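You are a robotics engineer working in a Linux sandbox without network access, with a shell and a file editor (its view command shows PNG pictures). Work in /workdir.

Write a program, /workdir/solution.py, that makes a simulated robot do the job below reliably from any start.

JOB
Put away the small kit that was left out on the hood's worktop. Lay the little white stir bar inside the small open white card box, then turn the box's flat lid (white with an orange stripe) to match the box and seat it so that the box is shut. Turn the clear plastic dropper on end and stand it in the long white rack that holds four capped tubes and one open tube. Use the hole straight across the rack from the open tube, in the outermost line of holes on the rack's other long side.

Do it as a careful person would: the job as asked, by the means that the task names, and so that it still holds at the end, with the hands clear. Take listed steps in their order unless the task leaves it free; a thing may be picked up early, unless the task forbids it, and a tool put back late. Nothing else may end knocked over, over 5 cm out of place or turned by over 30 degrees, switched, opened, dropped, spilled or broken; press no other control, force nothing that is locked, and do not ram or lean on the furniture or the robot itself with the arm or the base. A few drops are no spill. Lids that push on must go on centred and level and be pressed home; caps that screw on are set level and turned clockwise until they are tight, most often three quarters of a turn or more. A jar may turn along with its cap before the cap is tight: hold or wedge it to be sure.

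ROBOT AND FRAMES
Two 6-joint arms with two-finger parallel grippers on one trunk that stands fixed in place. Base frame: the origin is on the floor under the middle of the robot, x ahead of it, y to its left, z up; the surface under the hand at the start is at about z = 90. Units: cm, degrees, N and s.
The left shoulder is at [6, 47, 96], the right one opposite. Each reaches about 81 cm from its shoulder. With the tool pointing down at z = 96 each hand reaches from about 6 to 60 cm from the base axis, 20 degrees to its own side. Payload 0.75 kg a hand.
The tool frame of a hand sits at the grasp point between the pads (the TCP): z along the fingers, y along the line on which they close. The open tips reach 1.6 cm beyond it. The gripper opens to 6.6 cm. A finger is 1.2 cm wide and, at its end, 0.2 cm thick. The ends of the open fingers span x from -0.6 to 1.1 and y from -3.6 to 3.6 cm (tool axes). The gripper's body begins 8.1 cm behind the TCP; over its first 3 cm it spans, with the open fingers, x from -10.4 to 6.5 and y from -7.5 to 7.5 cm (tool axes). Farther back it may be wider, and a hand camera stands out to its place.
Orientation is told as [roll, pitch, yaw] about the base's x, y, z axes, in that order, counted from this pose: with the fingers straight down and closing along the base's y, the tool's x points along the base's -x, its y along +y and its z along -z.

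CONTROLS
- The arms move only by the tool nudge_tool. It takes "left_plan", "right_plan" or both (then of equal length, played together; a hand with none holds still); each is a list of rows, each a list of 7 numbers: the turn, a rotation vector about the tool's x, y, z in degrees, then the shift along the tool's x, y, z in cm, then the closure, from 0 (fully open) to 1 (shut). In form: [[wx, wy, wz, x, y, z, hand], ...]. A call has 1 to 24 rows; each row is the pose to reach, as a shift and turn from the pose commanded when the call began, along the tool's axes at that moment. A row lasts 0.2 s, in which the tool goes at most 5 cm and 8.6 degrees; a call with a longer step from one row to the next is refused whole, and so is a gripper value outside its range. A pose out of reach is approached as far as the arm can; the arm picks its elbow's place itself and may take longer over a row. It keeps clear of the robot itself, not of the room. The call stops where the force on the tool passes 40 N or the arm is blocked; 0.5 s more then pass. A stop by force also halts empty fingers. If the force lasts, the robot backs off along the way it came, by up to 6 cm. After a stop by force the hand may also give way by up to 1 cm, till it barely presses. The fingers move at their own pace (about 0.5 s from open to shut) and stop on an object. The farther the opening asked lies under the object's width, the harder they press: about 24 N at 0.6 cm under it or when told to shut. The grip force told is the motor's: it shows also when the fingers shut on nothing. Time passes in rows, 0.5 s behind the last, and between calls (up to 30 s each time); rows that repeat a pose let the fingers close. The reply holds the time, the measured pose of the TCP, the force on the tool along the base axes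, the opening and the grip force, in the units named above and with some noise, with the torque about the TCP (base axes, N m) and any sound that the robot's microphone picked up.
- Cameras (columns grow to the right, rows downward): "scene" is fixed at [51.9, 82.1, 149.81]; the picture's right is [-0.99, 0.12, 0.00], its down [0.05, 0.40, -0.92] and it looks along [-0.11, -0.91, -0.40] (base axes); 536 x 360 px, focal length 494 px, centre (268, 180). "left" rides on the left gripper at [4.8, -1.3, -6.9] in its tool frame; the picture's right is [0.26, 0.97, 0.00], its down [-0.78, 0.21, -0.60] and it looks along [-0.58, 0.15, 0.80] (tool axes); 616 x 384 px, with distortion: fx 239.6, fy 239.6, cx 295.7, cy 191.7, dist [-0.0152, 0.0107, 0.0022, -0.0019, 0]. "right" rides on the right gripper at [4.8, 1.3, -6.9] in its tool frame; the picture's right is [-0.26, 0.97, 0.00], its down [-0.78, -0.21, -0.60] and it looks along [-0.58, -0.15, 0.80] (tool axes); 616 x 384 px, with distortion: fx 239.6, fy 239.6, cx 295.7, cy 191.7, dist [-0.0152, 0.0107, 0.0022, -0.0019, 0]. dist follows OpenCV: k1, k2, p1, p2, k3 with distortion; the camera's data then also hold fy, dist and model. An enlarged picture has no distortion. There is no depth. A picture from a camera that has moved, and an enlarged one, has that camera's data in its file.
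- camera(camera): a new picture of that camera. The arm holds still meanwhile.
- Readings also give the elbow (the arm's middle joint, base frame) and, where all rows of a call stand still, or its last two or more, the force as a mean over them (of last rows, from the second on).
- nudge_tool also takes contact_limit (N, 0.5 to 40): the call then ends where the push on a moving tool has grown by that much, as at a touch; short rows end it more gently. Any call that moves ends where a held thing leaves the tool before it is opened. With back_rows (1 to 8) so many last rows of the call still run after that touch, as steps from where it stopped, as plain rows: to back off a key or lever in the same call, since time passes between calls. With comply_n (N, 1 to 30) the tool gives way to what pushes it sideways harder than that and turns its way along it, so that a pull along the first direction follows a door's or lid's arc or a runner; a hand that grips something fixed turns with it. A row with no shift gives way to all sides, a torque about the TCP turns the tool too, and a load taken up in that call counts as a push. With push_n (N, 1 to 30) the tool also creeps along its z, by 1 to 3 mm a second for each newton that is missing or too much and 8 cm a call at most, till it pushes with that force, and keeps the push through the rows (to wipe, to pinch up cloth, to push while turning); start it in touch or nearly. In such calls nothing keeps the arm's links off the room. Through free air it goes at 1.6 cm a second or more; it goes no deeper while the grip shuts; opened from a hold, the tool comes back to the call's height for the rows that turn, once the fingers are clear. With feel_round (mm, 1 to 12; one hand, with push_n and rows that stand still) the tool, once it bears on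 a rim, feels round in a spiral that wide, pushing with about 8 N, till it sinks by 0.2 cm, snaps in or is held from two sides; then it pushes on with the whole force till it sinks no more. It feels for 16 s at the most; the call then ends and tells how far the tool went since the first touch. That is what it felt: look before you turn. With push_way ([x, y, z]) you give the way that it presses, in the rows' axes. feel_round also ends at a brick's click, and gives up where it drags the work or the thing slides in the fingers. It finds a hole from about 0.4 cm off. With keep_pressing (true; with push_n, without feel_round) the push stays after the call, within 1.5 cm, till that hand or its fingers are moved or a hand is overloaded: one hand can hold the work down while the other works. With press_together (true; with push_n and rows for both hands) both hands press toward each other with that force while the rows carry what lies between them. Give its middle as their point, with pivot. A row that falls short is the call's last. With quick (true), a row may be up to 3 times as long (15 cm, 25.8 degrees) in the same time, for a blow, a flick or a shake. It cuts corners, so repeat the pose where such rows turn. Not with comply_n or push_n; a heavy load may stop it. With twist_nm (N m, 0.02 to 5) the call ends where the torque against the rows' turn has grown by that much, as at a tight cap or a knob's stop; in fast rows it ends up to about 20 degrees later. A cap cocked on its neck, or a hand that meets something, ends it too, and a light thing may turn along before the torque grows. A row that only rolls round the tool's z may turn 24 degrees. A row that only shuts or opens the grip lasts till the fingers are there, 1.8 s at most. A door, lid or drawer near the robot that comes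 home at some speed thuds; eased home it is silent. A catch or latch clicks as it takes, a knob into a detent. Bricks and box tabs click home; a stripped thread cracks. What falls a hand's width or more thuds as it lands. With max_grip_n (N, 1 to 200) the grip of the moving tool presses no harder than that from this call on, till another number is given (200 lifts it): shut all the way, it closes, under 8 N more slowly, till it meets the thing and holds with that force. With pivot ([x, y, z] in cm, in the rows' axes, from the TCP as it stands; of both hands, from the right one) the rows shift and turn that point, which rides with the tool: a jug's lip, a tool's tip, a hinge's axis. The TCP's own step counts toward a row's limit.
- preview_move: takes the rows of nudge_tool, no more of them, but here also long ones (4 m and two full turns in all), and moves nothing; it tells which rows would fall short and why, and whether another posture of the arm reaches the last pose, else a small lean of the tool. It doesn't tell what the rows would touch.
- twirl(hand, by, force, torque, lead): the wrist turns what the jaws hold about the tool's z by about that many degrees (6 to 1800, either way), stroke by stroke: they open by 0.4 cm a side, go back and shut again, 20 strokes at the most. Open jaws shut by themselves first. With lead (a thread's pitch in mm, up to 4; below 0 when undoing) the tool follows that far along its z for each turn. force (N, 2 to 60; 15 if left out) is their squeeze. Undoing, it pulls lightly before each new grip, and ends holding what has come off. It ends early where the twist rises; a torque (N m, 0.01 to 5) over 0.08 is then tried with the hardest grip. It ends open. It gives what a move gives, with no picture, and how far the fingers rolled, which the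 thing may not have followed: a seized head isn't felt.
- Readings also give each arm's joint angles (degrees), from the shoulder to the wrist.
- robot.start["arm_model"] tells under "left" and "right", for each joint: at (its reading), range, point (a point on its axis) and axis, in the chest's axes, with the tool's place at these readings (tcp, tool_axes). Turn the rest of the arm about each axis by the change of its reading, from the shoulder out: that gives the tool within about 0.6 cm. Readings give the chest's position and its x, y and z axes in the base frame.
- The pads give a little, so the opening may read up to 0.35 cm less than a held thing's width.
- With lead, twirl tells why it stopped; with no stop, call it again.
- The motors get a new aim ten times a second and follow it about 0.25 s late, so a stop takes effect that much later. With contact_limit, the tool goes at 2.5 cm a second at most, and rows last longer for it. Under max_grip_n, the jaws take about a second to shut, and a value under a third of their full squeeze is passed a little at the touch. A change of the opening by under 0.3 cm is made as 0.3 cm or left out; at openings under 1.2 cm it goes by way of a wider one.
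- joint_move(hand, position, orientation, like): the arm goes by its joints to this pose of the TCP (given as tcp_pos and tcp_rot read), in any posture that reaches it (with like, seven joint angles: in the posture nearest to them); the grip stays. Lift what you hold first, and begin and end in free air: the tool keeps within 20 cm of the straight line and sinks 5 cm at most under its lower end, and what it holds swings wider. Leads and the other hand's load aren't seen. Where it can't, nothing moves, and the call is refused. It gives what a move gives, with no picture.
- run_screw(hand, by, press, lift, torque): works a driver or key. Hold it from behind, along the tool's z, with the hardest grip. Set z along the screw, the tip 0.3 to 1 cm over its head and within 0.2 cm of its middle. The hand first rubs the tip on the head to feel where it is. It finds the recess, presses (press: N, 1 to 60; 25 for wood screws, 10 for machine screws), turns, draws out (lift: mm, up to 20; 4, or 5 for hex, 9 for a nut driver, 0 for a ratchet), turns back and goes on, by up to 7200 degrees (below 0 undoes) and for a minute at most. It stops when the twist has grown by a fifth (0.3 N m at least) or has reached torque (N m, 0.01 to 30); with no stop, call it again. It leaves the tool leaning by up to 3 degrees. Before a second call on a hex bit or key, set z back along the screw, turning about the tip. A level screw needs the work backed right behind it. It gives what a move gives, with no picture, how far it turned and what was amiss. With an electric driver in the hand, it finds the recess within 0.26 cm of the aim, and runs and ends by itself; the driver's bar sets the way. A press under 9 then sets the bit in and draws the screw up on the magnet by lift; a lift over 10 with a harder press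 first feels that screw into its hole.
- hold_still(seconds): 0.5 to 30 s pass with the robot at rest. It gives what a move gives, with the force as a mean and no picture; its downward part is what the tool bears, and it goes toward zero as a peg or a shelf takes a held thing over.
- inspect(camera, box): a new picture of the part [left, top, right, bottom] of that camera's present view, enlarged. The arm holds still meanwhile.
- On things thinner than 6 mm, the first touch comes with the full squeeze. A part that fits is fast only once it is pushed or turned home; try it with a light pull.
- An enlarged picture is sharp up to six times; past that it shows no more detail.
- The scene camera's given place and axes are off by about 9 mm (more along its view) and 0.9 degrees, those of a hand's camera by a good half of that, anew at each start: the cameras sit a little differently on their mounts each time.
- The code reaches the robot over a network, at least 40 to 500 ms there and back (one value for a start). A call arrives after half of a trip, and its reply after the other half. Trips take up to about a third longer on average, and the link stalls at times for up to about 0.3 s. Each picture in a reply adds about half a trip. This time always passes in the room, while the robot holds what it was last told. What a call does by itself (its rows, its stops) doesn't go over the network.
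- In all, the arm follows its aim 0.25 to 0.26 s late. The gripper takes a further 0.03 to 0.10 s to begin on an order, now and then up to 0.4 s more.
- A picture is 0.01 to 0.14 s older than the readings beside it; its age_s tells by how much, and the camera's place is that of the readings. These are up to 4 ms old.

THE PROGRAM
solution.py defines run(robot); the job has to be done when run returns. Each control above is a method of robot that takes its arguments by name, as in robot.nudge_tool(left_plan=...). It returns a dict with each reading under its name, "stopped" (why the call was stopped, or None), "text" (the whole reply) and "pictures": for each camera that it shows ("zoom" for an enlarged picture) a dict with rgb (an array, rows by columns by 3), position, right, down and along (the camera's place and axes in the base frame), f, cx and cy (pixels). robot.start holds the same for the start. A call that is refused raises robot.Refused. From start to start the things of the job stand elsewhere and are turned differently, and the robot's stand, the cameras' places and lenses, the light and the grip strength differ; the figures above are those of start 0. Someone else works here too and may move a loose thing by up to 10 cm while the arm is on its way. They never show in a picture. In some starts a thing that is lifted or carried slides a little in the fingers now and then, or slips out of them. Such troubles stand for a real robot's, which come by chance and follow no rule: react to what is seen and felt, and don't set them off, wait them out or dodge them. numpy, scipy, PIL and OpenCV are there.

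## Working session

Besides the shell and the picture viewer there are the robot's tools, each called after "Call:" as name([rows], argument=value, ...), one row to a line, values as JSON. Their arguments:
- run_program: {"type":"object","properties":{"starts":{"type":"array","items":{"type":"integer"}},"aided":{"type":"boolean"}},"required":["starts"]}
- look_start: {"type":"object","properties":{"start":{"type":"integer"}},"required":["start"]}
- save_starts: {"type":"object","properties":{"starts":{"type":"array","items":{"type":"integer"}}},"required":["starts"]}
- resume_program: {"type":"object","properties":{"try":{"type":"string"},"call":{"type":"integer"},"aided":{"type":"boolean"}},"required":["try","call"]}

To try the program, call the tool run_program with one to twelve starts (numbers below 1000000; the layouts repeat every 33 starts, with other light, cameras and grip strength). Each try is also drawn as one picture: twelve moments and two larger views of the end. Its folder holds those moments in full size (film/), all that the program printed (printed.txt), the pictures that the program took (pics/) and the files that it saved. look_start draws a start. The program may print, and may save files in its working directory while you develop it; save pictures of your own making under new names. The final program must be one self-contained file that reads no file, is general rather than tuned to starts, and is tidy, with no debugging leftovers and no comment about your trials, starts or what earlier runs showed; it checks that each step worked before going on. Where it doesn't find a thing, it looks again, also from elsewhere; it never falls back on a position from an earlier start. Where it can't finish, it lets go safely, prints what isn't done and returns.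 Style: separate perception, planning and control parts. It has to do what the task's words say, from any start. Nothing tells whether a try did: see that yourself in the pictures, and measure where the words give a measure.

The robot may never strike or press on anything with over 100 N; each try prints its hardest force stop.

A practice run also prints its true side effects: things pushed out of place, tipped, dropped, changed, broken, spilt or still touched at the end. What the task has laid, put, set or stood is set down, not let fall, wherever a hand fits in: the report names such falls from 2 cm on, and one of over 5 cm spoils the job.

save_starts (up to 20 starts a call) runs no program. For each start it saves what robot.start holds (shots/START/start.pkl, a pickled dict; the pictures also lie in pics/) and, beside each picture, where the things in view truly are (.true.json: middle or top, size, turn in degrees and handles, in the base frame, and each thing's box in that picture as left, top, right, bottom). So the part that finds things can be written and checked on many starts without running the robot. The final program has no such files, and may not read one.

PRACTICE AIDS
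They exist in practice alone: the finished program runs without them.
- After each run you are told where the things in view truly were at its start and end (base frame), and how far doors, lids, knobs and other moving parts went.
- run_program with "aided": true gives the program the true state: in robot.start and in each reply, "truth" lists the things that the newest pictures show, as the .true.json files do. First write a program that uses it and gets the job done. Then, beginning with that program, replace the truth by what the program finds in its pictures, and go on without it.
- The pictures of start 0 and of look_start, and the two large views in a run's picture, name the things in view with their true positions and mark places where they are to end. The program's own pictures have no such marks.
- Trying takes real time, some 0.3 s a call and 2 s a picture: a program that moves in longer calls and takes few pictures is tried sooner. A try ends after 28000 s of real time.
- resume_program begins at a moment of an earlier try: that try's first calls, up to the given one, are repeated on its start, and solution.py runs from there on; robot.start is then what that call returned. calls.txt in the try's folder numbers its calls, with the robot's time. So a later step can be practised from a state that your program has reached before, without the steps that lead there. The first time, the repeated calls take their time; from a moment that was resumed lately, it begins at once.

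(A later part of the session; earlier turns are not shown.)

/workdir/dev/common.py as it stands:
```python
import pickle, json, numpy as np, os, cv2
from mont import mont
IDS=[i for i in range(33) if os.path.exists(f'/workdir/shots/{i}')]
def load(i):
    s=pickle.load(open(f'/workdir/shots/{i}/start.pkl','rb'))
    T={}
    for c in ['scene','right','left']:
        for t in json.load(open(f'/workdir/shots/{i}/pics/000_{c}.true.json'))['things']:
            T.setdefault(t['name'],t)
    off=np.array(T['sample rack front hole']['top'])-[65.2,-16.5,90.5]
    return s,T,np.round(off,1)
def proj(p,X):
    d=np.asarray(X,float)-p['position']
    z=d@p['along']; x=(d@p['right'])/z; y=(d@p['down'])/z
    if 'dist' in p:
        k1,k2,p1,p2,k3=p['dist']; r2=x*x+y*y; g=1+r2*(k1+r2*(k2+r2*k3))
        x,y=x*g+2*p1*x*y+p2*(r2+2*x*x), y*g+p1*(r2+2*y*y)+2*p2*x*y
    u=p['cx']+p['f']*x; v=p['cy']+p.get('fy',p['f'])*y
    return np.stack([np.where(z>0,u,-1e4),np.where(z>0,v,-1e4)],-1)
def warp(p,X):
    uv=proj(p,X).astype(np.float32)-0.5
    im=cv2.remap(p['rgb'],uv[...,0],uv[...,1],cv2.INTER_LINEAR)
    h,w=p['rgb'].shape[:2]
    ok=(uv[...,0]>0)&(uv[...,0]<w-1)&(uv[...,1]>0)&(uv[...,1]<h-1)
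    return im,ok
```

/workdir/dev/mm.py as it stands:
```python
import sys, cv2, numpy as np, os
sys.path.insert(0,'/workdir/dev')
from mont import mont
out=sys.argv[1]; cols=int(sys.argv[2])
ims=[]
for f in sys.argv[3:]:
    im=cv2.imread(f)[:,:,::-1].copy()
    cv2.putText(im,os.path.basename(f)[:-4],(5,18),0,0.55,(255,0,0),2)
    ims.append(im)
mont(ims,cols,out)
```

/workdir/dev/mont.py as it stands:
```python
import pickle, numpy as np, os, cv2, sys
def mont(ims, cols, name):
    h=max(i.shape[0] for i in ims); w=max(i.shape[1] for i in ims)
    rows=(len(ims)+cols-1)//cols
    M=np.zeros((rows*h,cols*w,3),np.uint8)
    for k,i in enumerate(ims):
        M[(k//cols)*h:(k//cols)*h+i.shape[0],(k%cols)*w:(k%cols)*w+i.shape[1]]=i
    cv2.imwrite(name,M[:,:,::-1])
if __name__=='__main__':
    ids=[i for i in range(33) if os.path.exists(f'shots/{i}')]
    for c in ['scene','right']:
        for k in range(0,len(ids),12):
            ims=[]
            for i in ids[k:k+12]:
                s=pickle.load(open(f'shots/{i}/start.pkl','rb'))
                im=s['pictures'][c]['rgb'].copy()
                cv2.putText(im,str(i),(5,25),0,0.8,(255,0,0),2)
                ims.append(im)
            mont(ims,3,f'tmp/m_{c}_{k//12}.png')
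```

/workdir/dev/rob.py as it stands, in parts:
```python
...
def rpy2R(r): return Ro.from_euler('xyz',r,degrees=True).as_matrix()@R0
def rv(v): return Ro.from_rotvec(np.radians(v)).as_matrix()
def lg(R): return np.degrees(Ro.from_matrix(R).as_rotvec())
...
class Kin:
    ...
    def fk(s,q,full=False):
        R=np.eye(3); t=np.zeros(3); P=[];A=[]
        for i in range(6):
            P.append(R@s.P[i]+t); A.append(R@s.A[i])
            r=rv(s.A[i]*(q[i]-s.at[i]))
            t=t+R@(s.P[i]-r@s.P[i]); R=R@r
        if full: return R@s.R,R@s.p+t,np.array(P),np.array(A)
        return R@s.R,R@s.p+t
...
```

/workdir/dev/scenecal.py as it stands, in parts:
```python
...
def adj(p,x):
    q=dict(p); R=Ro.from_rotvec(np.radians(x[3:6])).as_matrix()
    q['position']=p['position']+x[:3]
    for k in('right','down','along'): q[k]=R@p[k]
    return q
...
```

```bash
cd /workdir; cat runs/004_start0/printed.txt | head -30; python3 - <<'E'
import pickle
L=pickle.load(open('/workdir/runs/004_start0/log.pkl','rb'))
for i in (5,6,51,53): print(i,L[i][0],L[i][2]['text'][-900:],'\n')
seen={}
for n,k,r in L:
    for t in r.get('truth',[]): 
        if t['name'] in('sample rack','blank tube','sample tube','tube cap'): seen[str(t)]=1
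print('\n'.join(seen))
E
python3 dev/mm.py tmp/a.png 3 $(ls runs/004_start0/pics/*_right.png | sed -n '4p;5p;6p;12p;13p;14p;18p;20p;21p;22p;33p;34p')
```

```text
go [ 31.   -20.   111.48] err [-0.07 -0.25  0.15] [ 0.  -0.2  0. ] q [47.1, 2.2, 0.0, 76.5, -0.2, 101.2, 47.1] F [-4.9, -5.9, -3.2] 6.6
go [ 38.   -13.   111.48] err [-0.17  0.05  0.15] [ 0.  -0.2  0. ] q [47.0, 26.9, 0.0, 40.4, -0.1, 112.6, 46.8] F [-17.3, -16.7, -14.2] 6.6
go [ 45. -13. 110.] err [-2.81  0.09  0.59] [-0.2  0.   0. ] q [43.3, 42.8, 0.0, 13.7, -0.1, 123.7, 43.2] F [-6.7, -5.6, -1.5] 6.6
go [ 45. -13. 104.] err [-2.5   0.26 -1.18] [-1.4   1.3   0.02] q [43.3, 32.4, 0.0, 48.6, -0.1, 100.9, 43.2] F [21.3, 21.2, 8.4] 6.6
go [ 45. -13.  99.] err [-2.61  0.14 -1.06] [-1.5   1.4   0.02] q [43.2, 31.1, 0.0, 60.2, -0.1, 90.7, 43.2] F [19.1, 18.1, 3.3] 6.6
go [ 45. -13. 104.] err [-2.7   0.06 -0.33] [-0.8  0.6  0. ] q [43.2, 30.9, 0.0, 49.6, -0.1, 100.5, 43.2] F [-9.4, -9.7, -8.4] 6.6
go [ 50. -13. 104.] err [-2.76  0.03  0.63] [ 0.  -0.2  0. ] q [39.6, 50.3, 0.0, 11.9, -0.1, 117.7, 39.5] F [-1.8, -2.4, 1.8] 6.6
go [ 45. -13. 104.] err [-2.38  0.11 -1.14] [-1.4   1.3   0.02] q [43.0, 32.4, 0.0, 48.6, -0.1, 100.9, 42.9] F [22.3, 20.4, 8.2] 6.6
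go [ 45.  -8. 104.] err [-2.66 -0.17  0.58] [-0.3  0.1  0. ] q [46.9, 46.7, 0.0, 19.1, -0.2, 114.5, 46.8] F [-13.5, -14.5, -5.9] 6.6
go [ 45. -13. 104.] err [-2.51  0.25 -1.14] [-1.4   1.3   0.02] q [43.3, 32.3, 0.0, 48.8, -0.1, 100.9, 43.2] F [21.6, 21.0, 8.3] 6.6
go [ 45. -12. 104.] err [-2.63 -0.19  0.69] [ 0.05 -0.22 -0.4 ] q [43.8, 32.1, 0.0, 45.6, -0.1, 102.2, 4.1] F [-13.7, -13.7, -7.7] 6.6
go [ 47. -10. 104.] err [-2.66 -0.15  0.65] [-0.05 -0.3  -0.4 ] q [44.0, 45.6, 0.0, 21.1, -0.3, 113.2, -35.8] F [-16.6, -15.5, -8.5] 6.6
go [ 47. -10. 104.] err [-2.49  0.06 -0.75] [-1.08  0.88 -0.41] q [44.0, 47.8, 0.0, 19.7, -0.2, 113.9, -75.7] F [4.3, 4.4, -0.6] 6.6
go [ 47. -10. 104.] err [-2.5   0.04 -0.23] [-0.74  0.43  0.2 ] q [44.0, 47.6, 0.0, 19.1, -0.3, 114.2, -36.4] F [-7.8, -7.7, -6.8] 6.6
go [ 45. -12. 104.] err [-2.34  0.26 -1.19] [-1.4   1.1   0.11] q [44.0, 34.7, 0.0, 44.6, -0.2, 102.4, 43.8] F [21.8, 20.6, 7.0] 6.6
go [ 47. -10. 104.] err [-2.69 -0.11  0.58] [ 0.03 -0.28  0.2 ] q [44.0, 44.9, 0.0, 22.5, -0.1, 112.3, 83.7] F [-17.1, -15.2, -8.3] 6.6
go [ 47. -10. 104.] err [-2.59  0.01  0.4 ] [-0.1  -0.02  0.3 ] q [44.0, 46.6, 0.0, 19.6, 0.0, 113.8, 123.6] F [-1.8, -0.7, 1.6] 6.6
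go [ 47. -10. 104.] err [-2.52  0.1  -0.22] [-0.5  0.4 -0.2] q [44.0, 47.3, 0.0, 19.5, 0.0, 113.8, 44.1] F [9.5, 8.8, 5.5] 6.6
go [ 47. -12. 104.] err [-2.43  0.09 -1.13] [-1.33  1.49  0.04] q [47.8, 24.8, 0.0, 63.1, -14.6, 80.7, 48.3] F [16.7, 18.0, 5.3] 6.6
go [ 50. -12. 104.] err [-2.44  0.05 -1.18] [-1.4   1.39 -0.54] q [50.7, 20.7, 0.0, 76.1, -34.2, 62.3, 61.2] F [13.8, 17.1, 3.2] 6.6
go [ 55. -12. 104.] err [-2.8   0.    1.07] [ 0.45 -0.1  -0.22] q [50.5, 20.7, 0.0, 82.6, -61.8, 49.3, 82.2] F [0.1, 2.2, 6.2] 6.6
go [ 50. -12. 104.] err [-2.58 -0.07 -1.52] [-1.87  1.18 -0.12] q [50.8, 20.3, 0.0, 77.4, -34.8, 61.5, 61.5] F [2.6, 2.1, -7.1] 6.6
go [ 47. -12. 104.] err [-2.84 -0.1   0.64] [ 0.  -0.6  0.1] q [48.2, 22.1, 0.0, 64.5, -15.4, 79.7, 49.0] F [-13.8, -14.2, -7.9] 6.6
go [ 47. -12. 104.] err [-2.75  0.02  0.68] [ 0.2 -0.3  0. ] q [42.5, 37.3, 0.0, 36.4, 0.0, 105.9, 42.5] F [-21.2, -18.2, -11.5] 6.6
go [ 42. -12. 104.] err [-2.73 -0.05  0.78] [ 0.  -0.8  0.3] q [41.2, 42.1, 0.0, 29.8, 14.8, 122.1, 47.3] F [-16.6, -12.2, -6.7] 6.6
go [ 47. -12. 104.] err [-2.36  0.05 -1.17] [-1.3   1.6   0.02] q [42.2, 40.1, 0.0, 35.1, 0.1, 106.9, 42.2] F [24.3, 20.3, 8.4] 6.6
go [ 47. -12. 104.] err [-2.72 -0.19  0.54] [17.8  -0.05 -0.3 ] q [44.2, 48.4, 0.0, 16.2, -5.9, 120.4, 41.7] F [-9.3, -10.0, -4.0] 6.6
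go [ 47.  -8. 104.] err [-2.55 -0.06 -0.13] [16.    1.15 -0.47] q [40.7, 34.1, 0.0, 45.2, 12.7, 90.9, 42.5] F [23.1, 20.3, 9.4] 6.6
go [ 47.  -6. 104.] err [-2.51 -0.19  0.43] [16.    1.22  0.03] q [36.8, 26.1, 0.0, 63.4, 30.7, 70.8, 31.8] F [19.9, 15.4, 5.1] 6.6
go [ 47.  -8. 104.] err [-2.73 -0.5   1.8 ] [17.7  -0.16 -0.38] q [40.3, 31.6, 0.0, 46.1, 13.3, 90.4, 42.1] F [-19.0, -17.6, -11.0] 6.6
5 nudge_tool t: 4.4
left_tcp_pos: [39.65, 47.03, 111.05]
left_tcp_rot: [-0.1, 0.5, 0.0]
left_force: [2.3, -0.2, 2.6]
left_wrist_torque: [0.07, 0.13, 0.06]
left_width: 6.6
left_grip_force: 0.1
left_joint angles: [-0.1, -3.3, 0.0, 84.2, 0.1, 99.7, -0.2]
left_elbow: [10.2, 46.99, 126.29]
right_tcp_pos: [42.19, -12.91, 110.59]
right_tcp_rot: [-0.2, 0.0, 0.0]
right_force: [-6.7, -5.6, -1.5]
right_wrist_torque: [0.2, -0.06, 0.02]
right_width: 6.6
right_grip_force: 0.0
right_joint angles: [43.3, 42.8, 0.0, 13.7, -0.1, 123.7, 43.2]
right_elbow: [24.03, -29.99, 114.0]
right hand out of reach, approached as far as the arm can: row 2 (row 2: joint 5 at its end (1 is at the shoulder); short by 0.4 cm and 0.0 degrees)
right joints allow a turn about the tool's z of: [130.0, -210.0]
chest position: [-0.01, -0.0, 96.0]
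chest axes: [[1.0, 0.0, 0.0], [0.0, 1.0, 0.0], [0.0, 0.0, 1.0]] 

6 camera taken 

51 nudge_tool t: 48.1
left_tcp_pos: [39.69, 47.07, 111.12]
left_tcp_rot: [-0.1, 0.4, 0.0]
left_force: [0.3, 0.5, 0.2]
left_wrist_torque: [0.05, 0.0, 0.02]
left_width: 6.6
left_grip_force: 0.0
left_joint angles: [-0.2, -3.3, 0.0, 84.0, 0.1, 99.7, -0.2]
left_elbow: [10.2, 46.99, 126.29]
right_tcp_pos: [44.64, -11.95, 102.83]
right_tcp_rot: [-1.3, 1.6, 0.0]
right_force: [24.3, 20.3, 8.4]
right_wrist_torque: [-0.15, 0.31, -0.01]
right_width: 6.6
right_grip_force: 0.1
right_joint angles: [42.2, 40.1, 0.0, 35.1, 0.1, 106.9, 42.2]
right_elbow: [23.69, -30.97, 115.11]
right joints allow a turn about the tool's z of: [130.0, -210.0]
chest position: [-0.01, -0.0, 96.0]
chest axes: [[1.0, 0.0, 0.0], [0.0, 1.0, 0.0], [0.0, 0.0, 1.0]] 

53 nudge_tool t: 49.3
left_tcp_pos: [39.69, 47.07, 111.12]
left_tcp_rot: [-0.1, 0.4, 0.0]
left_force: [-0.8, -0.1, -1.0]
left_wrist_torque: [0.04, -0.03, 0.0]
left_width: 6.6
left_grip_force: 0.1
left_joint angles: [-0.2, -3.3, 0.0, 84.0, 0.1, 99.7, -0.2]
left_elbow: [10.2, 46.99, 126.29]
right_tcp_pos: [44.28, -12.19, 104.54]
right_tcp_rot: [-7.2, 0.0, -0.3]
right_force: [-9.3, -10.0, -4.0]
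right_wrist_torque: [0.27, -0.12, 0.02]
right_width: 6.6
right_grip_force: 0.0
right_joint angles: [44.2, 48.4, 0.0, 16.2, -5.9, 120.4, 41.7]
right_elbow: [24.9, -28.6, 111.5]
right hand out of reach, approached as far as the arm can: row 2 (row 2: the arm is stretched; short by 0.1 cm and 5.0 degrees)
right joints allow a turn about the tool's z of: [130.0, -210.0]
chest position: [-0.01, -0.0, 96.0]
chest axes: [[1.0, 0.0, 0.0], [0.0, 1.0, 0.0], [0.0, 0.0, 1.0]] 

{'name': 'tube cap', 'centre': [70.7, -24.3, 99.9], 'size': [1.6, 1.6, 1.2], 'yaw': -115.0, 'tilt': 0, 'foot_top_z': [99.3, 100.4]}
{'name': 'tube cap', 'centre': [70.8, -22.4, 99.9], 'size': [1.6, 1.6, 1.2], 'yaw': -70.0, 'tilt': 0, 'foot_top_z': [99.3, 100.4]}
{'name': 'tube cap', 'centre': [70.8, -20.5, 99.9], 'size': [1.6, 1.6, 1.2], 'yaw': -105.0, 'tilt': 0, 'foot_top_z': [99.3, 100.4]}
{'name': 'tube cap', 'centre': [70.9, -18.6, 99.9], 'size': [1.6, 1.6, 1.2], 'yaw': -120.0, 'tilt': 0, 'foot_top_z': [99.3, 100.4]}
{'name': 'sample rack', 'centre': [68.1, -15.7, 92.6], 'size': [23.6, 8.3, 5.2], 'yaw': -92.0, 'tilt': 0, 'foot_top_z': [90.0, 95.2]}
{'name': 'blank tube', 'centre': [70.9, -16.7, 94.5], 'size': [1.2, 1.2, 8.0], 'yaw': -90.0, 'tilt': 0, 'foot_top_z': [90.5, 98.5]}
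{'name': 'sample tube', 'centre': [70.9, -18.6, 95.3], 'size': [1.2, 1.2, 9.6], 'yaw': -120.0, 'tilt': 0, 'foot_top_z': [90.5, 100.1]}
{'name': 'sample tube', 'centre': [70.8, -20.5, 95.3], 'size': [1.2, 1.2, 9.6], 'yaw': -105.0, 'tilt': 0, 'foot_top_z': [90.5, 100.1]}
{'name': 'sample tube', 'centre': [70.8, -22.4, 95.3], 'size': [1.2, 1.2, 9.6], 'yaw': -70.0, 'tilt': 0, 'foot_top_z': [90.5, 100.1]}
{'name': 'sample tube', 'centre': [70.7, -24.3, 95.3], 'size': [1.2, 1.2, 9.6], 'yaw': -115.0, 'tilt': 0, 'foot_top_z': [90.5, 100.1]}
```

View /workdir/tmp/a.png

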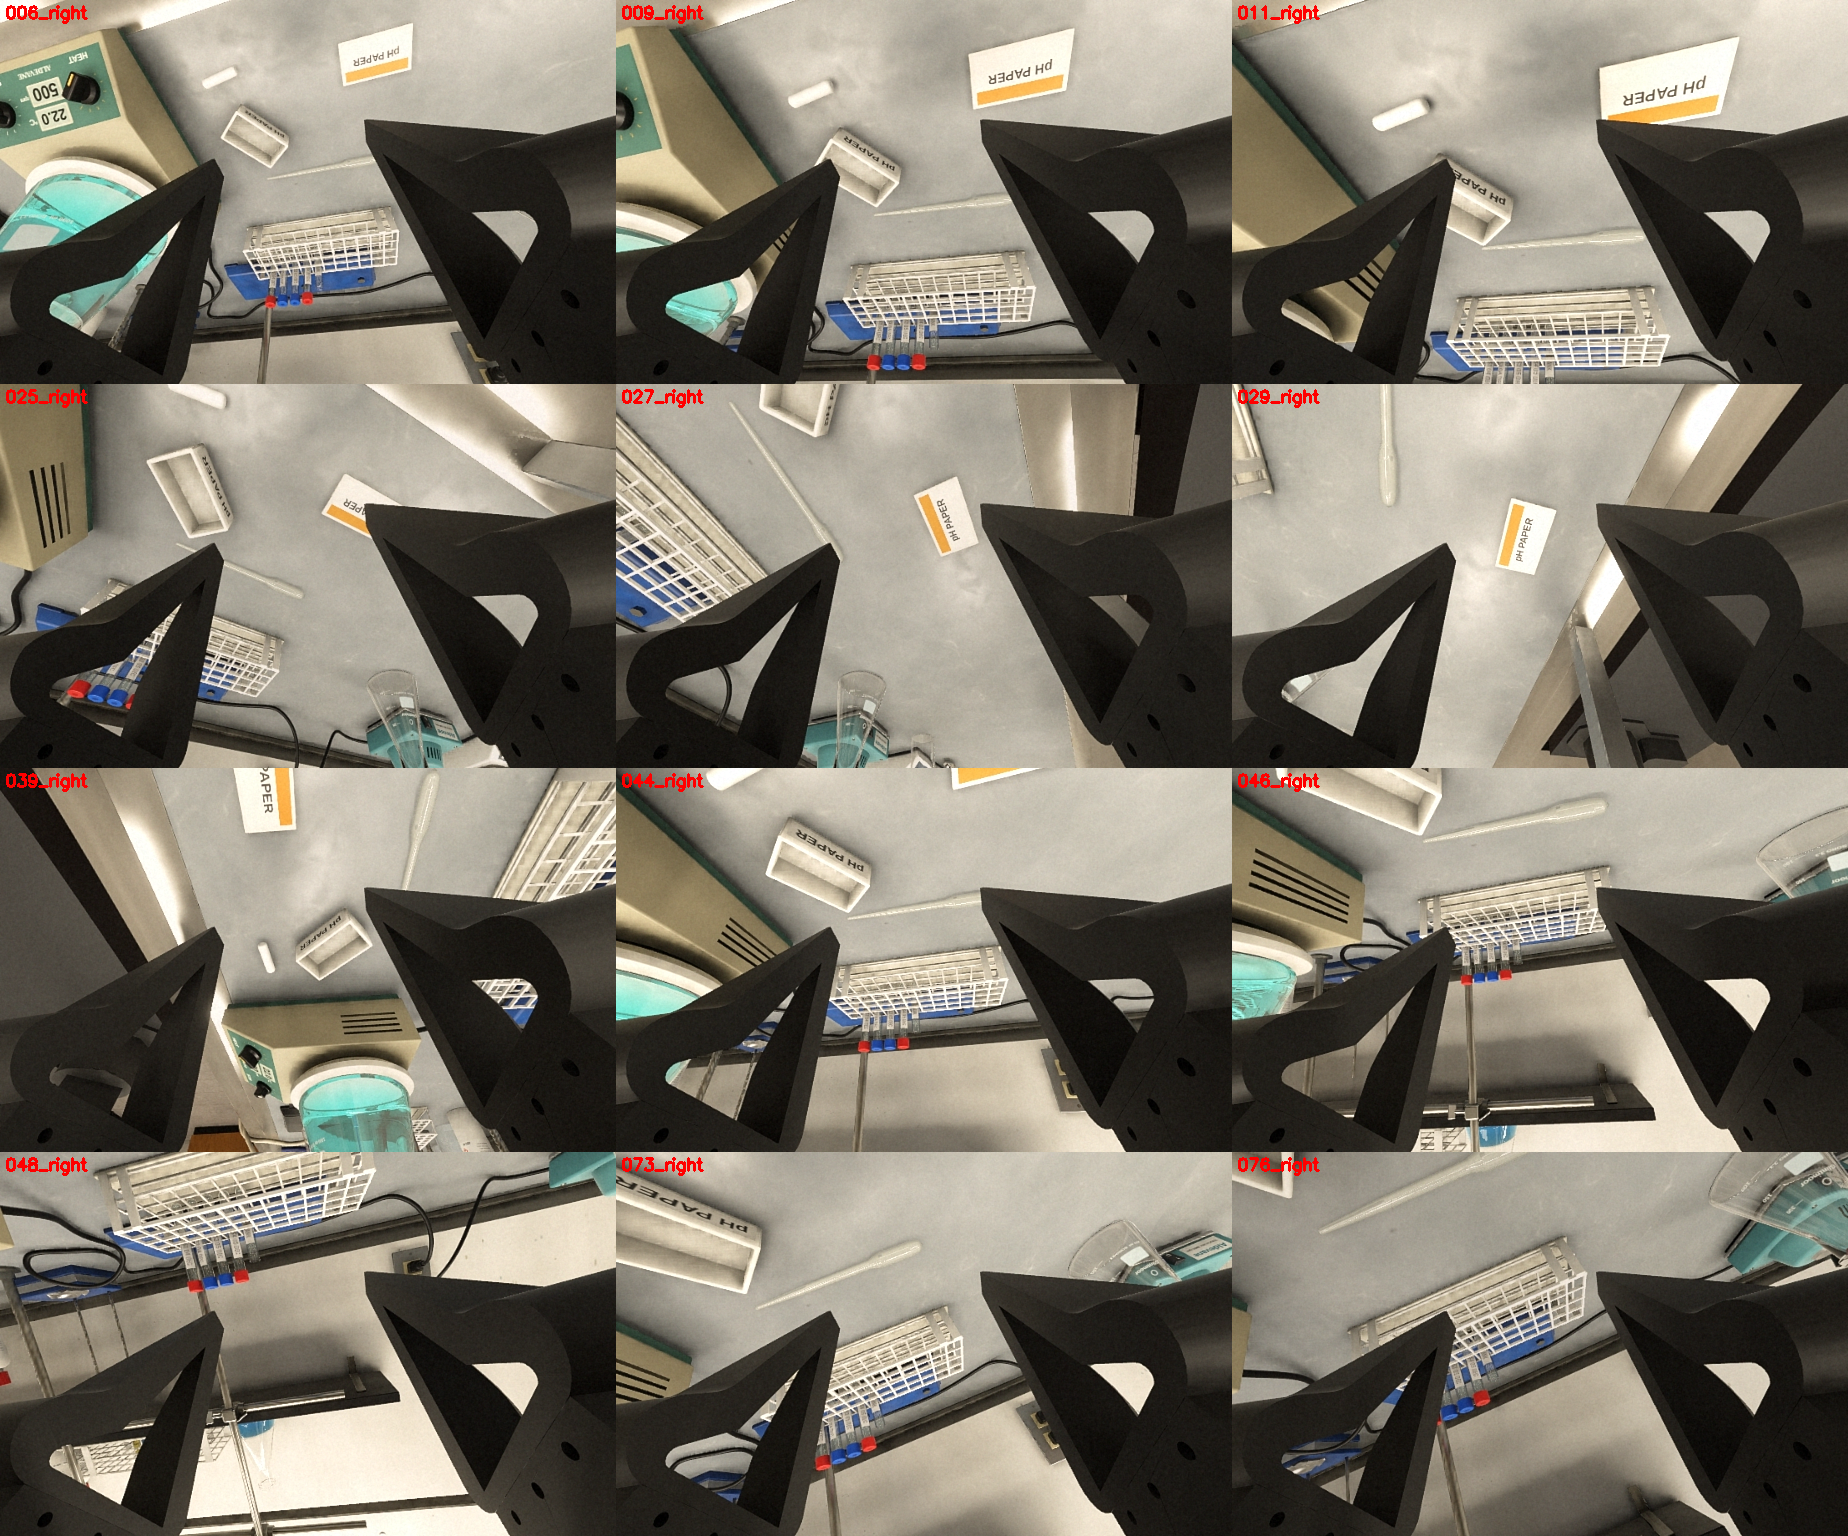

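```bash
cd /workdir/dev; cat > sfm.py <<'E'
from common import *
from rob import *
import sys
from scipy.optimize import least_squares
from scipy.sparse import lil_matrix, coo_matrix
from scipy.sparse.linalg import spsolve
import scipy.sparse as sp
def views(run,h='right'):
    L=pickle.load(open(f'/workdir/runs/{run}/log.pkl','rb')); V=[]; last=None
    for i,(n,k,r) in enumerate(L):
        if 't' in r: last=r
        if h in r['pictures']: V.append(dict(i=i,p=r['pictures'][h],q=np.array(last[h+'_joint angles'])[J],w=last[h+'_width'],R=rpy2R(last[h+'_tcp_rot']),t=np.array(last[h+'_tcp_pos']),F=last[h+'_force']))
    return L,V
def norm(p,uv):
    K=np.array([[p['f'],0,p['cx']],[0,p.get('fy',p['f']),p['cy']],[0,0,1]])
    return cv2.undistortPoints(np.asarray(uv,np.float64).reshape(-1,1,2),K,p.get('dist',np.zeros(5))).reshape(-1,2)
def camR(p): return Ro.from_matrix(np.stack([p['right'],p['down'],p['along']],1)).as_matrix()
def ba(Rs,ts,X,obs,R0s,t0s,its=15,sp_t=1.0,sp_r=4.,anch=None,sig=0.3/240):
    ci,pi,xy=obs; n=len(Rs); m=len(X); lam=1e-4
    for it in range(its):
        d=np.einsum('nij,ni->nj',Rs[ci],X[pi]-ts[ci]); z=d[:,2:]; r=(d[:,:2]/z-xy)/sig
        e=np.linalg.norm(r,axis=1); c=max(1.5,40*0.6**it); w=1/np.sqrt(1+(e/c)**2); w[z[:,0]<2]=0
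        D=np.zeros((len(r),2,3)); D[:,0,0]=D[:,1,1]=1/z[:,0]; D[:,:,2]=-d[:,:2]/z**2; D*= (w/sig)[:,None,None]
        JX=np.einsum('nab,ncb->nac',D,Rs[ci]); v=X[pi]-ts[ci]
        Jr=np.cross(JX,v[:,None,:])
        Jc=np.concatenate([-JX,Jr,JX],2); rows=np.arange(2*len(r)).reshape(-1,2,1)+np.zeros((1,1,9),int)
        cols=np.concatenate([ci[:,None]*6+np.arange(6),6*n+pi[:,None]*3+np.arange(3)],1)[:,None,:]+np.zeros((1,2,1),int)
        A=coo_matrix((Jc.ravel(),(rows.ravel(),cols.ravel())),shape=(2*len(r),6*n+3*m)).tocsr()
        H=(A.T@A); g=A.T@(r*w[:,None]).ravel()
        pw=np.r_[np.tile([1/sp_t**2]*3+[1/np.radians(sp_r)**2]*3,n),np.zeros(3*m)]
        pr=np.r_[np.concatenate([np.r_[ts[i]-t0s[i],np.radians(lg(Rs[i]@R0s[i].T))] for i in range(n)]),np.zeros(3*m)]
        if anch:
            for k,(P,s) in anch.items(): pw[6*n+3*k:6*n+3*k+3]=1/np.array(s)**2; pr[6*n+3*k:6*n+3*k+3]=X[k]-P
        H=(H+sp.diags(pw+1e-2)).tocsc(); g=g+pw*pr
        dx=-spsolve(H,g,permc_spec='MMD_AT_PLUS_A')
        for i in range(n): ts[i]+=dx[6*i:6*i+3]; Rs[i]=rv(np.degrees(dx[6*i+3:6*i+6]))@Rs[i]
        X+=dx[6*n:].reshape(-1,3)
    print('ba median px',np.median(e)*sig*240,'inl',np.mean(e<3),len(e))
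    return e
def stripe(p):
    im=p['rgb'].astype(float); o=(im[...,0]-im[...,2]); m=((o>90)&(im[...,0]>200)&(im[...,1]>110)).astype(np.uint8)
    n,lab,st,c=cv2.connectedComponentsWithStats(m)
    if n<2: return None
    k=1+np.argmax(st[1:,4]); 
    if st[k,4]<80: return None
    mk=lab==k; ring=cv2.dilate(mk.astype(np.uint8),np.ones((7,7)))>0
    if im[ring].sum(1).min()<300 or ring[0].any() or ring[-1].any() or ring[:,0].any() or ring[:,-1].any(): return None
    o=np.clip((o-np.median(o[ring&~mk]))/(np.median(o[mk])-np.median(o[ring&~mk])),0,1)*ring
    v,u=np.nonzero(o>0.15); return np.c_[u,v]+.5,o[v,u]
def run(name,h='right'):
    L,V=views(name,h); sift=cv2.SIFT_create(3000,contrastThreshold=0.012)
    V=[v for v in V]
    for v in V:
        g=cv2.cvtColor(v['p']['rgb'],cv2.COLOR_RGB2GRAY); dark=cv2.morphologyEx((g<60).astype(np.uint8),cv2.MORPH_OPEN,np.ones((15,15)))
        mask=1-cv2.dilate(dark,np.ones((13,13)))
        k,d=sift.detectAndCompute(cv2.resize(g,None,fx=2,fy=2,interpolation=cv2.INTER_CUBIC),cv2.resize(mask,None,fx=2,fy=2))
        v['xy']=norm(v['p'],(np.array([a.pt for a in k])+.25)/2); d=np.sqrt(d/d.sum(1,keepdims=True)); v['d']=d
    par={}
    def find(a):
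        while par.setdefault(a,a)!=a: a=par[a]
        return a
    bf=cv2.BFMatcher()
    for a in range(len(V)):
        for b in range(a):
            M=[m for m,n in bf.knnMatch(V[a]['d'],V[b]['d'],2) if m.distance<.75*n.distance]
            if len(M)<25: continue
            x=V[a]['xy'][[m.queryIdx for m in M]]; y=V[b]['xy'][[m.trainIdx for m in M]]
            E,inl=cv2.findEssentialMat(x,y,np.eye(3),cv2.RANSAC,.999,1/240)
            if inl is None or inl.sum()<25: continue
            for m,o in zip(M,inl[:,0]):
                if o: par[find((a,m.queryIdx))]=find((b,m.trainIdx))
    tr={}
    for k in par: tr.setdefault(find(k),[]).append(k)
    Rs=np.array([camR(v['p']) for v in V]); ts=np.array([v['p']['position'] for v in V],float)
    X=[];ci=[];pi=[];xy=[]
    for t in tr.values():
        if len(t)<3 or len({a for a,_ in t})<len(t): continue
        A=np.zeros((3,3));b=np.zeros(3)
        for a,k in t:
            d=Rs[a]@np.r_[V[a]['xy'][k],1]; d/=np.linalg.norm(d); P=np.eye(3)-np.outer(d,d); A+=P; b+=P@ts[a]
        if np.linalg.eigvalsh(A)[0]<0.01: continue
        P=np.linalg.solve(A,b)
        if min((P-ts[a])@Rs[a][:,2] for a,k in t)<6: continue
        for a,k in t: ci.append(a);pi.append(len(X));xy.append(V[a]['xy'][k])
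        X.append(P)
    X=np.array(X); obs=(np.array(ci),np.array(pi),np.array(xy)); R0s=Rs.copy(); t0s=ts.copy()
    e=ba(Rs,ts,X,obs,R0s,t0s,20)
    print(np.bincount(obs[0][e<3],minlength=len(V)))
    pickle.dump((Rs,ts,X,obs,e),open(f'/workdir/runs/{name}/sfm.pkl','wb'))
if __name__=='__main__': run(*sys.argv[1:])
E
time python3 sfm.py 004_start0
cat > an1.py <<'E'
from sfm import *
name=sys.argv[1]; h='right'
L,V=views(name); Rs,ts,X,obs,e=pickle.load(open(f'/workdir/runs/{name}/sfm.pkl','rb'))
cnt=np.bincount(obs[0][e<3],minlength=len(V))
K=Kin(L[0][2],h)
for v,R,t,c in zip(V,Rs,ts,cnt):
    Rf,pf=K.fk(v['q'])
    print(v['i'],c,v['q'],'fk',np.round(pf-v['t'],2),'dt',np.round(t-v['p']['position'],2),'dR',np.round(lg(R@camR(v['p']).T),2),np.round(v['R'].T@(v['p']['position']-v['t']),2))
E
python3 an1.py 004_start0
```

```text
ba median px 0.24209323794259038 inl 0.8227186311787072 6312
[ 78  77 215 228 188 112 185 127 189 163 182 109  58  35  68 163 104  50
 165  89  15  14  16 102 182 117 177 199 154 101 169  94  87  51 153 141
 116 113  96 121 122 115 153]
0 78 [ 3.730e+01 -6.200e+00  8.660e+01  1.000e-01  1.001e+02  3.720e+01] fk [-0.05 -0.02  0.02] dt [ 0.08  0.14 -0.13] dR [-0.37 -0.01  0.25] [ 4.83  1.3  -6.89]
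2 77 [ 47.1   2.2  76.5  -0.2 101.2  47.1] fk [ 0.   -0.03  0.02] dt [0.26 0.1  0.2 ] dR [-0.05 -0.18  0.18] [ 4.8   1.33 -6.88]
4 215 [ 4.700e+01  2.690e+01  4.040e+01 -1.000e-01  1.126e+02  4.680e+01] fk [-0.03 -0.    0.03] dt [0.27 0.08 0.16] dR [-0.02 -0.16 -0.26] [ 4.81  1.29 -6.92]
6 228 [ 4.330e+01  4.280e+01  1.370e+01 -1.000e-01  1.237e+02  4.320e+01] fk [-0.   -0.03 -0.04] dt [ 0.02 -0.06  0.  ] dR [ 0.17  0.1  -0.64] [ 4.81  1.28 -6.98]
8 188 [ 4.330e+01  3.240e+01  4.860e+01 -1.000e-01  1.009e+02  4.320e+01] fk [-0.04  0.05  0.05] dt [0.08 0.26 0.13] dR [-0.21 -0.14  0.28] [ 4.81  1.33 -6.89]
10 112 [43.2 31.1 60.2 -0.1 90.7 43.2] fk [ 0.   -0.02  0.03] dt [-0.03  0.4   0.1 ] dR [-0.25 -0.23  0.65] [ 4.82  1.29 -6.89]
12 185 [ 4.320e+01  3.090e+01  4.960e+01 -1.000e-01  1.005e+02  4.320e+01] fk [-0.01 -0.03 -0.  ] dt [0.1  0.23 0.12] dR [-0.2  -0.15  0.27] [ 4.84  1.28 -6.89]
14 127 [ 3.960e+01  5.030e+01  1.190e+01 -1.000e-01  1.177e+02  3.950e+01] fk [-0.03  0.02 -0.03] dt [-0.17  0.05 -0.07] dR [ 0.   -0.   -0.42] [ 4.82  1.3  -6.93]
16 189 [ 4.300e+01  3.240e+01  4.860e+01 -1.000e-01  1.009e+02  4.290e+01] fk [0.02 0.01 0.01] dt [0.06 0.25 0.11] dR [-0.18 -0.16  0.29] [ 4.79  1.29 -6.88]
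18 163 [ 46.9  46.7  19.1  -0.2 114.5  46.8] fk [ 0.04 -0.05 -0.01] dt [0.08 0.15 0.24] dR [ 0.07 -0.09 -0.36] [ 4.82  1.27 -6.99]
20 182 [ 4.330e+01  3.230e+01  4.880e+01 -1.000e-01  1.009e+02  4.320e+01] fk [-0.07  0.01 -0.  ] dt [0.06 0.24 0.12] dR [-0.2  -0.15  0.28] [ 4.83  1.31 -6.89]
22 109 [ 4.380e+01  3.210e+01  4.560e+01 -1.000e-01  1.022e+02  4.100e+00] fk [-0.02 -0.   -0.02] dt [0.02 0.03 0.14] dR [-0.03  0.03  0.15] [ 4.78  1.33 -6.86]
24 58 [ 44.   45.6  21.1  -0.3 113.2 -35.8] fk [-0.01  0.03 -0.02] dt [-0.08 -0.14  0.11] dR [-0.    0.4  -0.42] [ 4.75  1.31 -6.91]
26 35 [ 44.   47.8  19.7  -0.2 113.9 -75.7] fk [-0.02  0.03  0.  ] dt [-0.21 -0.7  -0.27] dR [ 1.29  0.12 -0.54] [ 4.73  1.25 -6.88]
28 68 [ 44.   47.6  19.1  -0.3 114.2 -36.4] fk [-0.01 -0.01 -0.04] dt [ 0.02 -0.2   0.13] dR [ 0.19  0.7  -0.35] [ 4.78  1.33 -6.89]
30 163 [ 44.   34.7  44.6  -0.2 102.4  43.8] fk [-0.03  0.02  0.07] dt [0.11 0.27 0.14] dR [-0.13 -0.17  0.23] [ 4.85  1.27 -6.9 ]
32 104 [ 4.400e+01  4.490e+01  2.250e+01 -1.000e-01  1.123e+02  8.370e+01] fk [-0.03  0.03  0.02] dt [0.21 0.14 0.14] dR [-0.11 -0.25 -0.23] [ 4.84  1.3  -6.9 ]
34 50 [ 44.   46.6  19.6   0.  113.8 123.6] fk [-0.05  0.04  0.02] dt [-0.38  0.13  0.01] dR [-0.51 -2.07 -0.22] [ 4.82  1.21 -6.88]
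36 165 [ 44.   47.3  19.5   0.  113.8  44.1] fk [-0.03  0.02  0.03] dt [0.03 0.17 0.14] dR [-0.04 -0.05 -0.31] [ 4.83  1.31 -6.89]
38 89 [ 47.8  24.8  63.1 -14.6  80.7  48.3] fk [-0.03  0.01  0.02] dt [-0.16  0.23  0.08] dR [-0.47 -0.39  0.44] [ 4.85  1.3  -6.91]
40 15 [ 50.7  20.7  76.1 -34.2  62.3  61.2] fk [-0.01  0.01 -0.03] dt [-0.42  0.28 -0.01] dR [-0.67 -0.61  0.58] [ 4.82  1.29 -6.92]
42 14 [ 50.5  20.7  82.6 -61.8  49.3  82.2] fk [-0.03  0.02  0.03] dt [-0.82 -0.19 -0.08] dR [-0.37 -0.83  1.34] [ 4.85  1.31 -6.94]
44 16 [ 50.8  20.3  77.4 -34.8  61.5  61.5] fk [-0.01 -0.01  0.01] dt [-0.5   0.38  0.02] dR [-0.77 -0.68  0.49] [ 4.85  1.3  -6.91]
46 102 [ 48.2  22.1  64.5 -15.4  79.7  49. ] fk [ 0.02 -0.04 -0.  ] dt [-0.16  0.17  0.11] dR [-0.51 -0.44  0.37] [ 4.84  1.3  -6.89]
48 182 [ 42.5  37.3  36.4   0.  105.9  42.5] fk [-0.02  0.    0.02] dt [0.03 0.18 0.11] dR [-0.11 -0.2   0.01] [ 4.81  1.28 -6.85]
50 117 [ 41.2  42.1  29.8  14.8 122.1  47.3] fk [ 0.03 -0.06 -0.04] dt [0.37 0.2  0.13] dR [ 0.27 -0.01 -0.06] [ 4.78  1.3  -6.89]
52 177 [4.220e+01 4.010e+01 3.510e+01 1.000e-01 1.069e+02 4.220e+01] fk [-0.03 -0.   -0.01] dt [0.05 0.24 0.09] dR [-0.12 -0.12  0.05] [ 4.81  1.29 -6.87]
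54 199 [ 44.2  48.4  16.2  -5.9 120.4  41.7] fk [ 0.02 -0.04 -0.02] dt [-0.06  0.25  0.07] dR [ 0.07  0.18 -0.47] [ 4.81  1.29 -6.97]
56 154 [40.7 34.1 45.2 12.7 90.9 42.5] fk [ 0.03 -0.05  0.  ] dt [ 0.08 -0.07  0.02] dR [-0.17 -0.45  0.28] [ 4.81  1.28 -6.85]
58 101 [36.8 26.1 63.4 30.7 70.8 31.8] fk [-0.01 -0.   -0.01] dt [-0.03 -0.31 -0.26] dR [-0.18 -0.68  0.7 ] [ 4.82  1.28 -6.87]
60 169 [40.3 31.6 46.1 13.3 90.4 42.1] fk [ 0.02 -0.    0.  ] dt [ 0.13 -0.14  0.  ] dR [-0.2  -0.42  0.24] [ 4.84  1.29 -6.87]
62 94 [ 35.9  47.9  17.5  14.4 103.8  41. ] fk [-0.01  0.05  0.02] dt [-0.02 -0.15 -0.19] dR [-0.19 -0.2  -0.34] [ 4.82  1.3  -6.89]
64 87 [40.7 27.9 59.  -0.5 68.6 43.7] fk [ 0.   -0.05  0.02] dt [-0.2  -0.03 -0.13] dR [-0.63 -0.4   0.42] [ 4.83  1.28 -6.92]
66 51 [38.2 27.9 61.4 -6.9 58.1 44.6] fk [ 0.03 -0.01  0.01] dt [-0.38  0.02 -0.32] dR [-1.05 -0.39  0.45] [ 4.84  1.33 -6.89]
68 153 [ 37.7  30.3  38.   13.9 100.2  41.4] fk [-0.02  0.03  0.02] dt [ 0.16 -0.3  -0.08] dR [-0.16 -0.29 -0.13] [ 4.8   1.28 -6.87]
70 141 [ 37.6  30.5  37.5  13.9 100.6  41.4] fk [ 0.03 -0.01 -0.  ] dt [ 0.17 -0.3  -0.12] dR [-0.15 -0.3  -0.16] [ 4.81  1.29 -6.88]
72 116 [ 37.5  30.5  38.1  14.1 100.2  41.3] fk [ 0.02 -0.05  0.03] dt [ 0.16 -0.25 -0.12] dR [-0.24 -0.29 -0.15] [ 4.8   1.28 -6.89]
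74 113 [ 37.5  30.5  37.8  13.8 100.4  41.3] fk [ 0.03 -0.03  0.03] dt [ 0.15 -0.26 -0.12] dR [-0.17 -0.35 -0.13] [ 4.83  1.29 -6.88]
76 96 [ 37.5  30.6  37.7  14.  100.4  41.3] fk [ 0.04  0.   -0.  ] dt [ 0.15 -0.28 -0.11] dR [-0.17 -0.31 -0.13] [ 4.83  1.3  -6.86]
78 121 [ 37.5  30.6  37.7  13.9 100.4  41.3] fk [-0.    0.04  0.  ] dt [ 0.18 -0.28 -0.13] dR [-0.17 -0.28 -0.13] [ 4.83  1.31 -6.89]
80 122 [ 37.5  30.6  37.7  14.1 100.4  41.3] fk [-0.02  0.05  0.02] dt [ 0.17 -0.31 -0.12] dR [-0.1  -0.3  -0.11] [ 4.83  1.31 -6.86]
82 115 [ 37.5  30.6  37.7  13.9 100.4  41.3] fk [-0.    0.02  0.03] dt [ 0.17 -0.31 -0.1 ] dR [-0.13 -0.28 -0.15] [ 4.83  1.32 -6.87]
84 153 [ 37.5  30.6  37.7  14.1 100.4  41.3] fk [-0.03  0.03  0.05] dt [ 0.16 -0.28 -0.16] dR [-0.15 -0.31 -0.11] [ 4.82  1.3  -6.91]
real	1m26.890s
user	2m1.128s
sys	0m1.966s
```

```bash
cd /workdir/dev; cat > an2.py <<'E'
from sfm import *
np.set_printoptions(suppress=True,linewidth=160)
name=sys.argv[1]; h='right'
L,V=views(name); Rs,ts,X,obs,e=pickle.load(open(f'/workdir/runs/{name}/sfm.pkl','rb'))
cnt=np.bincount(obs[0][e<3],minlength=len(V))
K=Kin(L[0][2],h)
off=np.array([t for t in L[0][2]['truth'] if t['name'].startswith('sample rack front')][0]['top'])-[65.2,-16.5,90.5]
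# table plane
good=np.bincount(obs[1][e<2],minlength=len(X))>=5
P=X[good]-off; m=(P[:,0]>36)&(P[:,0]<62)&(P[:,1]>-27)&(P[:,1]<10)&(abs(P[:,2]-90)<4); P=P[m]
o=least_squares(lambda x:P[:,2]-x[0]-x[1]*(P[:,0]-48)-x[2]*(P[:,1]+10),[90,0,0],loss='cauchy',f_scale=.1)
print('plane',o.x[0],np.degrees(o.x[1:]),len(P),np.median(abs(o.fun)))
def tri(get):
    A=np.zeros((3,3));b=np.zeros(3);rays=[]
    for v,R,t,c in zip(V,Rs,ts,cnt):
        s=get(v['p'])
        if s is None or c<60: continue
        d=R@np.r_[s,1]; d/=np.linalg.norm(d); rays.append((t,d))
    f=lambda P:np.concatenate([np.cross(P-t,d) for t,d in rays])
    o=least_squares(f,[50,-10,90],loss='cauchy',f_scale=.1); return o.x,len(rays),np.median(abs(o.fun))
def sc(p):
    s=stripe(p)
    if s is None: return None
    xy=norm(p,s[0]); d=np.c_[xy,np.ones(len(xy))]@camR(p).T; w=s[1]/abs(d[:,2])**3
    c=(d/abs(d[:,2:])*w[:,None]).sum(0)/w.sum(); c=camR(p).T@c; return c[:2]/c[2]
print('stripe',tri(sc))
def cap(k):
    def g(p):
        im=p['rgb'].astype(float); m=((im[...,0]>1.9*im[...,1])&(im[...,0]>120)).astype(np.uint8)
        n,lab,st,c=cv2.connectedComponentsWithStats(m); c=[c[i] for i in range(1,n) if st[i,4]>30]
        if len(c)!=2: return None
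        xy=norm(p,np.array(c)+.5); d=np.c_[xy,[1,1]]@camR(p).T
        return xy[np.argsort(d[:,1]/d[:,0])[k]]
    return g
print('cap0',tri(cap(0)),[70.67,-24.33,99.9]+off); print('cap1',tri(cap(1)),[70.87,-18.63,99.9]+off)
Rc=V[0]['R'].T@camR(V[0]['p']); tc=np.array([4.8,1.3,-6.9])
use=[i for i in range(len(V)) if cnt[i]>80]
def grav(q):
    R,p,P,A=K.fk(q,True); pts=[(P[1]+P[2])/2,(P[2]+P[4])/2,P[4]*.5+p*.5]; ms=[.8,.75,.9]; first=[0,2,4]
    return np.array([sum(A[j]@np.cross((c-P[j])/100,[0,0,-9.8*m]) for c,m,f in zip(pts,ms,[1,2,5]) if f>=j) for j in range(6)])
G=[grav(v['q']) for v in V]
def model(x,i):
    q=V[i]['q']+x[:6]+x[19:25]*G[i]
    R,p=K.fk(q); R2=R@rv(x[9:12])@Rc; t=p+R@(tc+x[6:9])
    Rg=rv(x[15:18]); c=np.array([48,-10,100])
    return Rg@R2,Rg@(t-c)*(1+x[18])+c+x[12:15]
for sg in (1e-6,1):
  def res(x):
    r=[]
    for i in use:
        R,t=model(x,i); r+=list((t-ts[i])/.05)+list(lg(R@Rs[i].T)/.1)
    return np.r_[r,x[:6]/3,x[6:9]/.4,x[9:12]/.5,x[12:15]/3,x[15:18]/4,x[18]/.03,x[19:]/sg]
  o=least_squares(res,np.zeros(25),loss='soft_l1')
  x=o.x; print('dq',x[:6].round(2),'cam',x[6:12].round(2),'gauge',x[12:19].round(3),'sag',x[19:].round(2))
  r=o.fun[:6*len(use)].reshape(-1,6)*([.05]*3+[.1]*3); print('rms',np.sqrt((r**2).mean(0)).round(3))
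for i,a in zip(use,r): print(V[i]['i'],cnt[i],a.round(2),V[i]['F'])
E
python3 an2.py 004_start0
```

```text
plane 90.12208391424579 [ 2.6482749  -0.87282347] 144 0.11029714149554125
stripe (array([44.25557789, -4.51614991, 89.78503781]), 25, np.float64(0.0023663377322851176))
cap0 (array([ 70.33206603, -24.57198021,  98.36887303]), 26, np.float64(0.01087328819598632)) [ 70.67 -24.33  99.9 ]
cap1 (array([ 70.60736387, -18.84580919,  98.52983982]), 26, np.float64(0.0071089208144377025)) [ 70.87 -18.63  99.9 ]
dq [ 0.19  0.65 -0.6  -2.4   0.92 -1.13] cam [ 0.18  0.16 -0.85 -0.15 -0.17 -0.04] gauge [-0.199  0.612 -0.449  2.105  0.906 -0.654 -0.002] sag [ 0. -0.  0. -0.  0. -0.]
rms [0.04  0.044 0.043 0.095 0.073 0.051]
dq [ 0.22  0.49 -2.19 -2.48  0.92 -1.07] cam [ 0.13  0.21 -0.95 -0.1  -0.21 -0.05] gauge [-0.319  0.551 -1.469  1.46   1.779 -0.591 -0.001] sag [-0.   -0.06  0.32 -0.53 -0.28 -0.  ]
rms [0.034 0.034 0.035 0.07  0.06  0.052]
4 215 [-0.03 -0.03  0.04  0.11 -0.01  0.06] [-17.3, -16.7, -14.2]
6 228 [ 0.07  0.07 -0.02 -0.17  0.11 -0.08] [-6.7, -5.6, -1.5]
8 188 [-0.04 -0.    0.02  0.09 -0.04  0.01] [21.3, 21.2, 8.4]
10 112 [ 0.02 -0.02  0.03  0.07  0.07 -0.01] [19.1, 18.1, 3.3]
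12 185 [ 0.02 -0.02 -0.04  0.03  0.01 -0.07] [-9.4, -9.7, -8.4]
14 127 [ 0.06  0.09  0.01 -0.13  0.11 -0.06] [-1.8, -2.4, 1.8]
16 189 [ 0.01 -0.    0.    0.06 -0.01  0.02] [22.3, 20.4, 8.2]
18 163 [ 0.01  0.   -0.1  -0.15  0.02 -0.06] [-13.5, -14.5, -5.9]
20 182 [-0.04  0.01 -0.02  0.01  0.05  0.08] [21.6, 21.0, 8.3]
22 109 [-0.03 -0.01 -0.01 -0.03 -0.02  0.03] [-13.7, -13.7, -7.7]
30 163 [-0.03  0.01  0.04  0.06 -0.06  0.  ] [21.8, 20.6, 7.0]
32 104 [-0.02  0.03  0.02  0.01 -0.04  0.04] [-17.1, -15.2, -8.3]
36 165 [-0.04 -0.    0.06  0.14 -0.11  0.04] [9.5, 8.8, 5.5]
38 89 [ 0.    0.06  0.04 -0.03  0.01 -0.01] [16.7, 18.0, 5.3]
46 102 [ 0.06  0.02 -0.02 -0.05  0.04 -0.13] [-13.8, -14.2, -7.9]
48 182 [-0.01 -0.02  0.02  0.06  0.01 -0.06] [-21.2, -18.2, -11.5]
50 117 [-0.04 -0.05 -0.09 -0.1  -0.08  0.06] [-16.6, -12.2, -6.7]
52 177 [-0.05 -0.01 -0.01 -0.04  0.01  0.  ] [24.3, 20.3, 8.4]
54 199 [ 0.05  0.   -0.01 -0.07  0.02 -0.01] [-9.3, -10.0, -4.0]
56 154 [ 0.01 -0.04 -0.   -0.02  0.02 -0.03] [23.1, 20.3, 9.4]
58 101 [-0.01  0.01 -0.01 -0.01  0.16  0.03] [19.9, 15.4, 5.1]
60 169 [ 0.01 -0.02 -0.04  0.09  0.01 -0.01] [-19.0, -17.6, -11.0]
62 94 [-0.03 -0.    0.04  0.07 -0.15  0.14] [-4.4, -2.9, 1.0]
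64 87 [-0.03 -0.04 -0.03 -0.04  0.03 -0.01] [21.3, 16.6, 6.7]
68 153 [-0.02  0.05 -0.02 -0.02 -0.03  0.04] [-17.4, -11.6, -9.7]
70 141 [ 0.03  0.01 -0.   -0.02 -0.04 -0.05] [-19.8, -15.6, -13.3]
72 116 [ 0.02 -0.07  0.01  0.05 -0.01  0.01] [-5.5, -4.5, -2.9]
74 113 [ 0.06 -0.05  0.02  0.01  0.01 -0.06] [-18.1, -13.7, -13.0]
76 96 [ 0.06 -0.01 -0.02  0.02 -0.01 -0.04] [-3.2, -2.5, -0.4]
78 121 [ 0.    0.01 -0.02  0.02 -0.03  0.01] [-11.1, -8.7, -7.0]
80 122 [-0.    0.05  0.01 -0.01  0.    0.02] [-3.4, -2.7, -0.6]
82 115 [ 0.01  0.02  0.   -0.05 -0.05  0.02] [-4.3, -3.3, -0.5]
84 153 [-0.01  0.02  0.04  0.01 -0.03  0.01] [-3.2, -2.1, -0.4]
```

```bash
cd /workdir/dev; cat > geo1.py <<'E'
from scenecal import *
C=pickle.load(open('/workdir/tmp/scenecal.pkl','rb'))
def zp(run,n):
    p=json.load(open(f'/workdir/runs/{run}/pics/{n}.json')); p={k:np.array(v) for k,v in p.items()}
    p['rgb']=cv2.imread(f'/workdir/runs/{run}/pics/{n}.png')[:,:,::-1].copy(); return p
def rect(p,c,yaw,z,L,W,res,grid=1):
    a=np.radians(yaw); u=np.array([np.cos(a),np.sin(a),0]); v=np.array([-np.sin(a),np.cos(a),0])
    s=np.arange(-L/2,L/2,res); t=np.arange(W/2,-W/2,-res)
    X=np.array([c[0],c[1],z])+s[None,:,None]*u+t[:,None,None]*v
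    im,ok=warp(p,X)
    for k in np.arange(-20,20,grid):
        x=int(round((k+L/2)/res)); y=int(round((W/2-k)/res))
        cv2.line(im,(x,0),(x,12),(255,0,0)); cv2.line(im,(0,y),(12,y),(255,0,0))
    return im
if __name__=='__main__':
    r='003_start4'
    a=rect(adj(zp(r,'003_zoom'),C[4]),(48,0),-90,90.3,8,5,.01)
    b=rect(adj(zp(r,'002_zoom'),C[4]),(46.5,-8.7),61,92.7,8,5,.01)
    c=rect(adj(zp(r,'004_zoom'),C[4]),(57.3,-9.8),-95,90.6,16,2.5,.01)
    d=rect(adj(zp(r,'005_zoom'),C[4]),(73.1,-10.7),-92,95.2,26.67,10,1/60)
    cv2.imwrite('/workdir/tmp/a.png',np.vstack([np.hstack([a,b]),c,d[:,:1600]])[:,:,::-1])
E
python3 geo1.py
```

```text
(no output)
```

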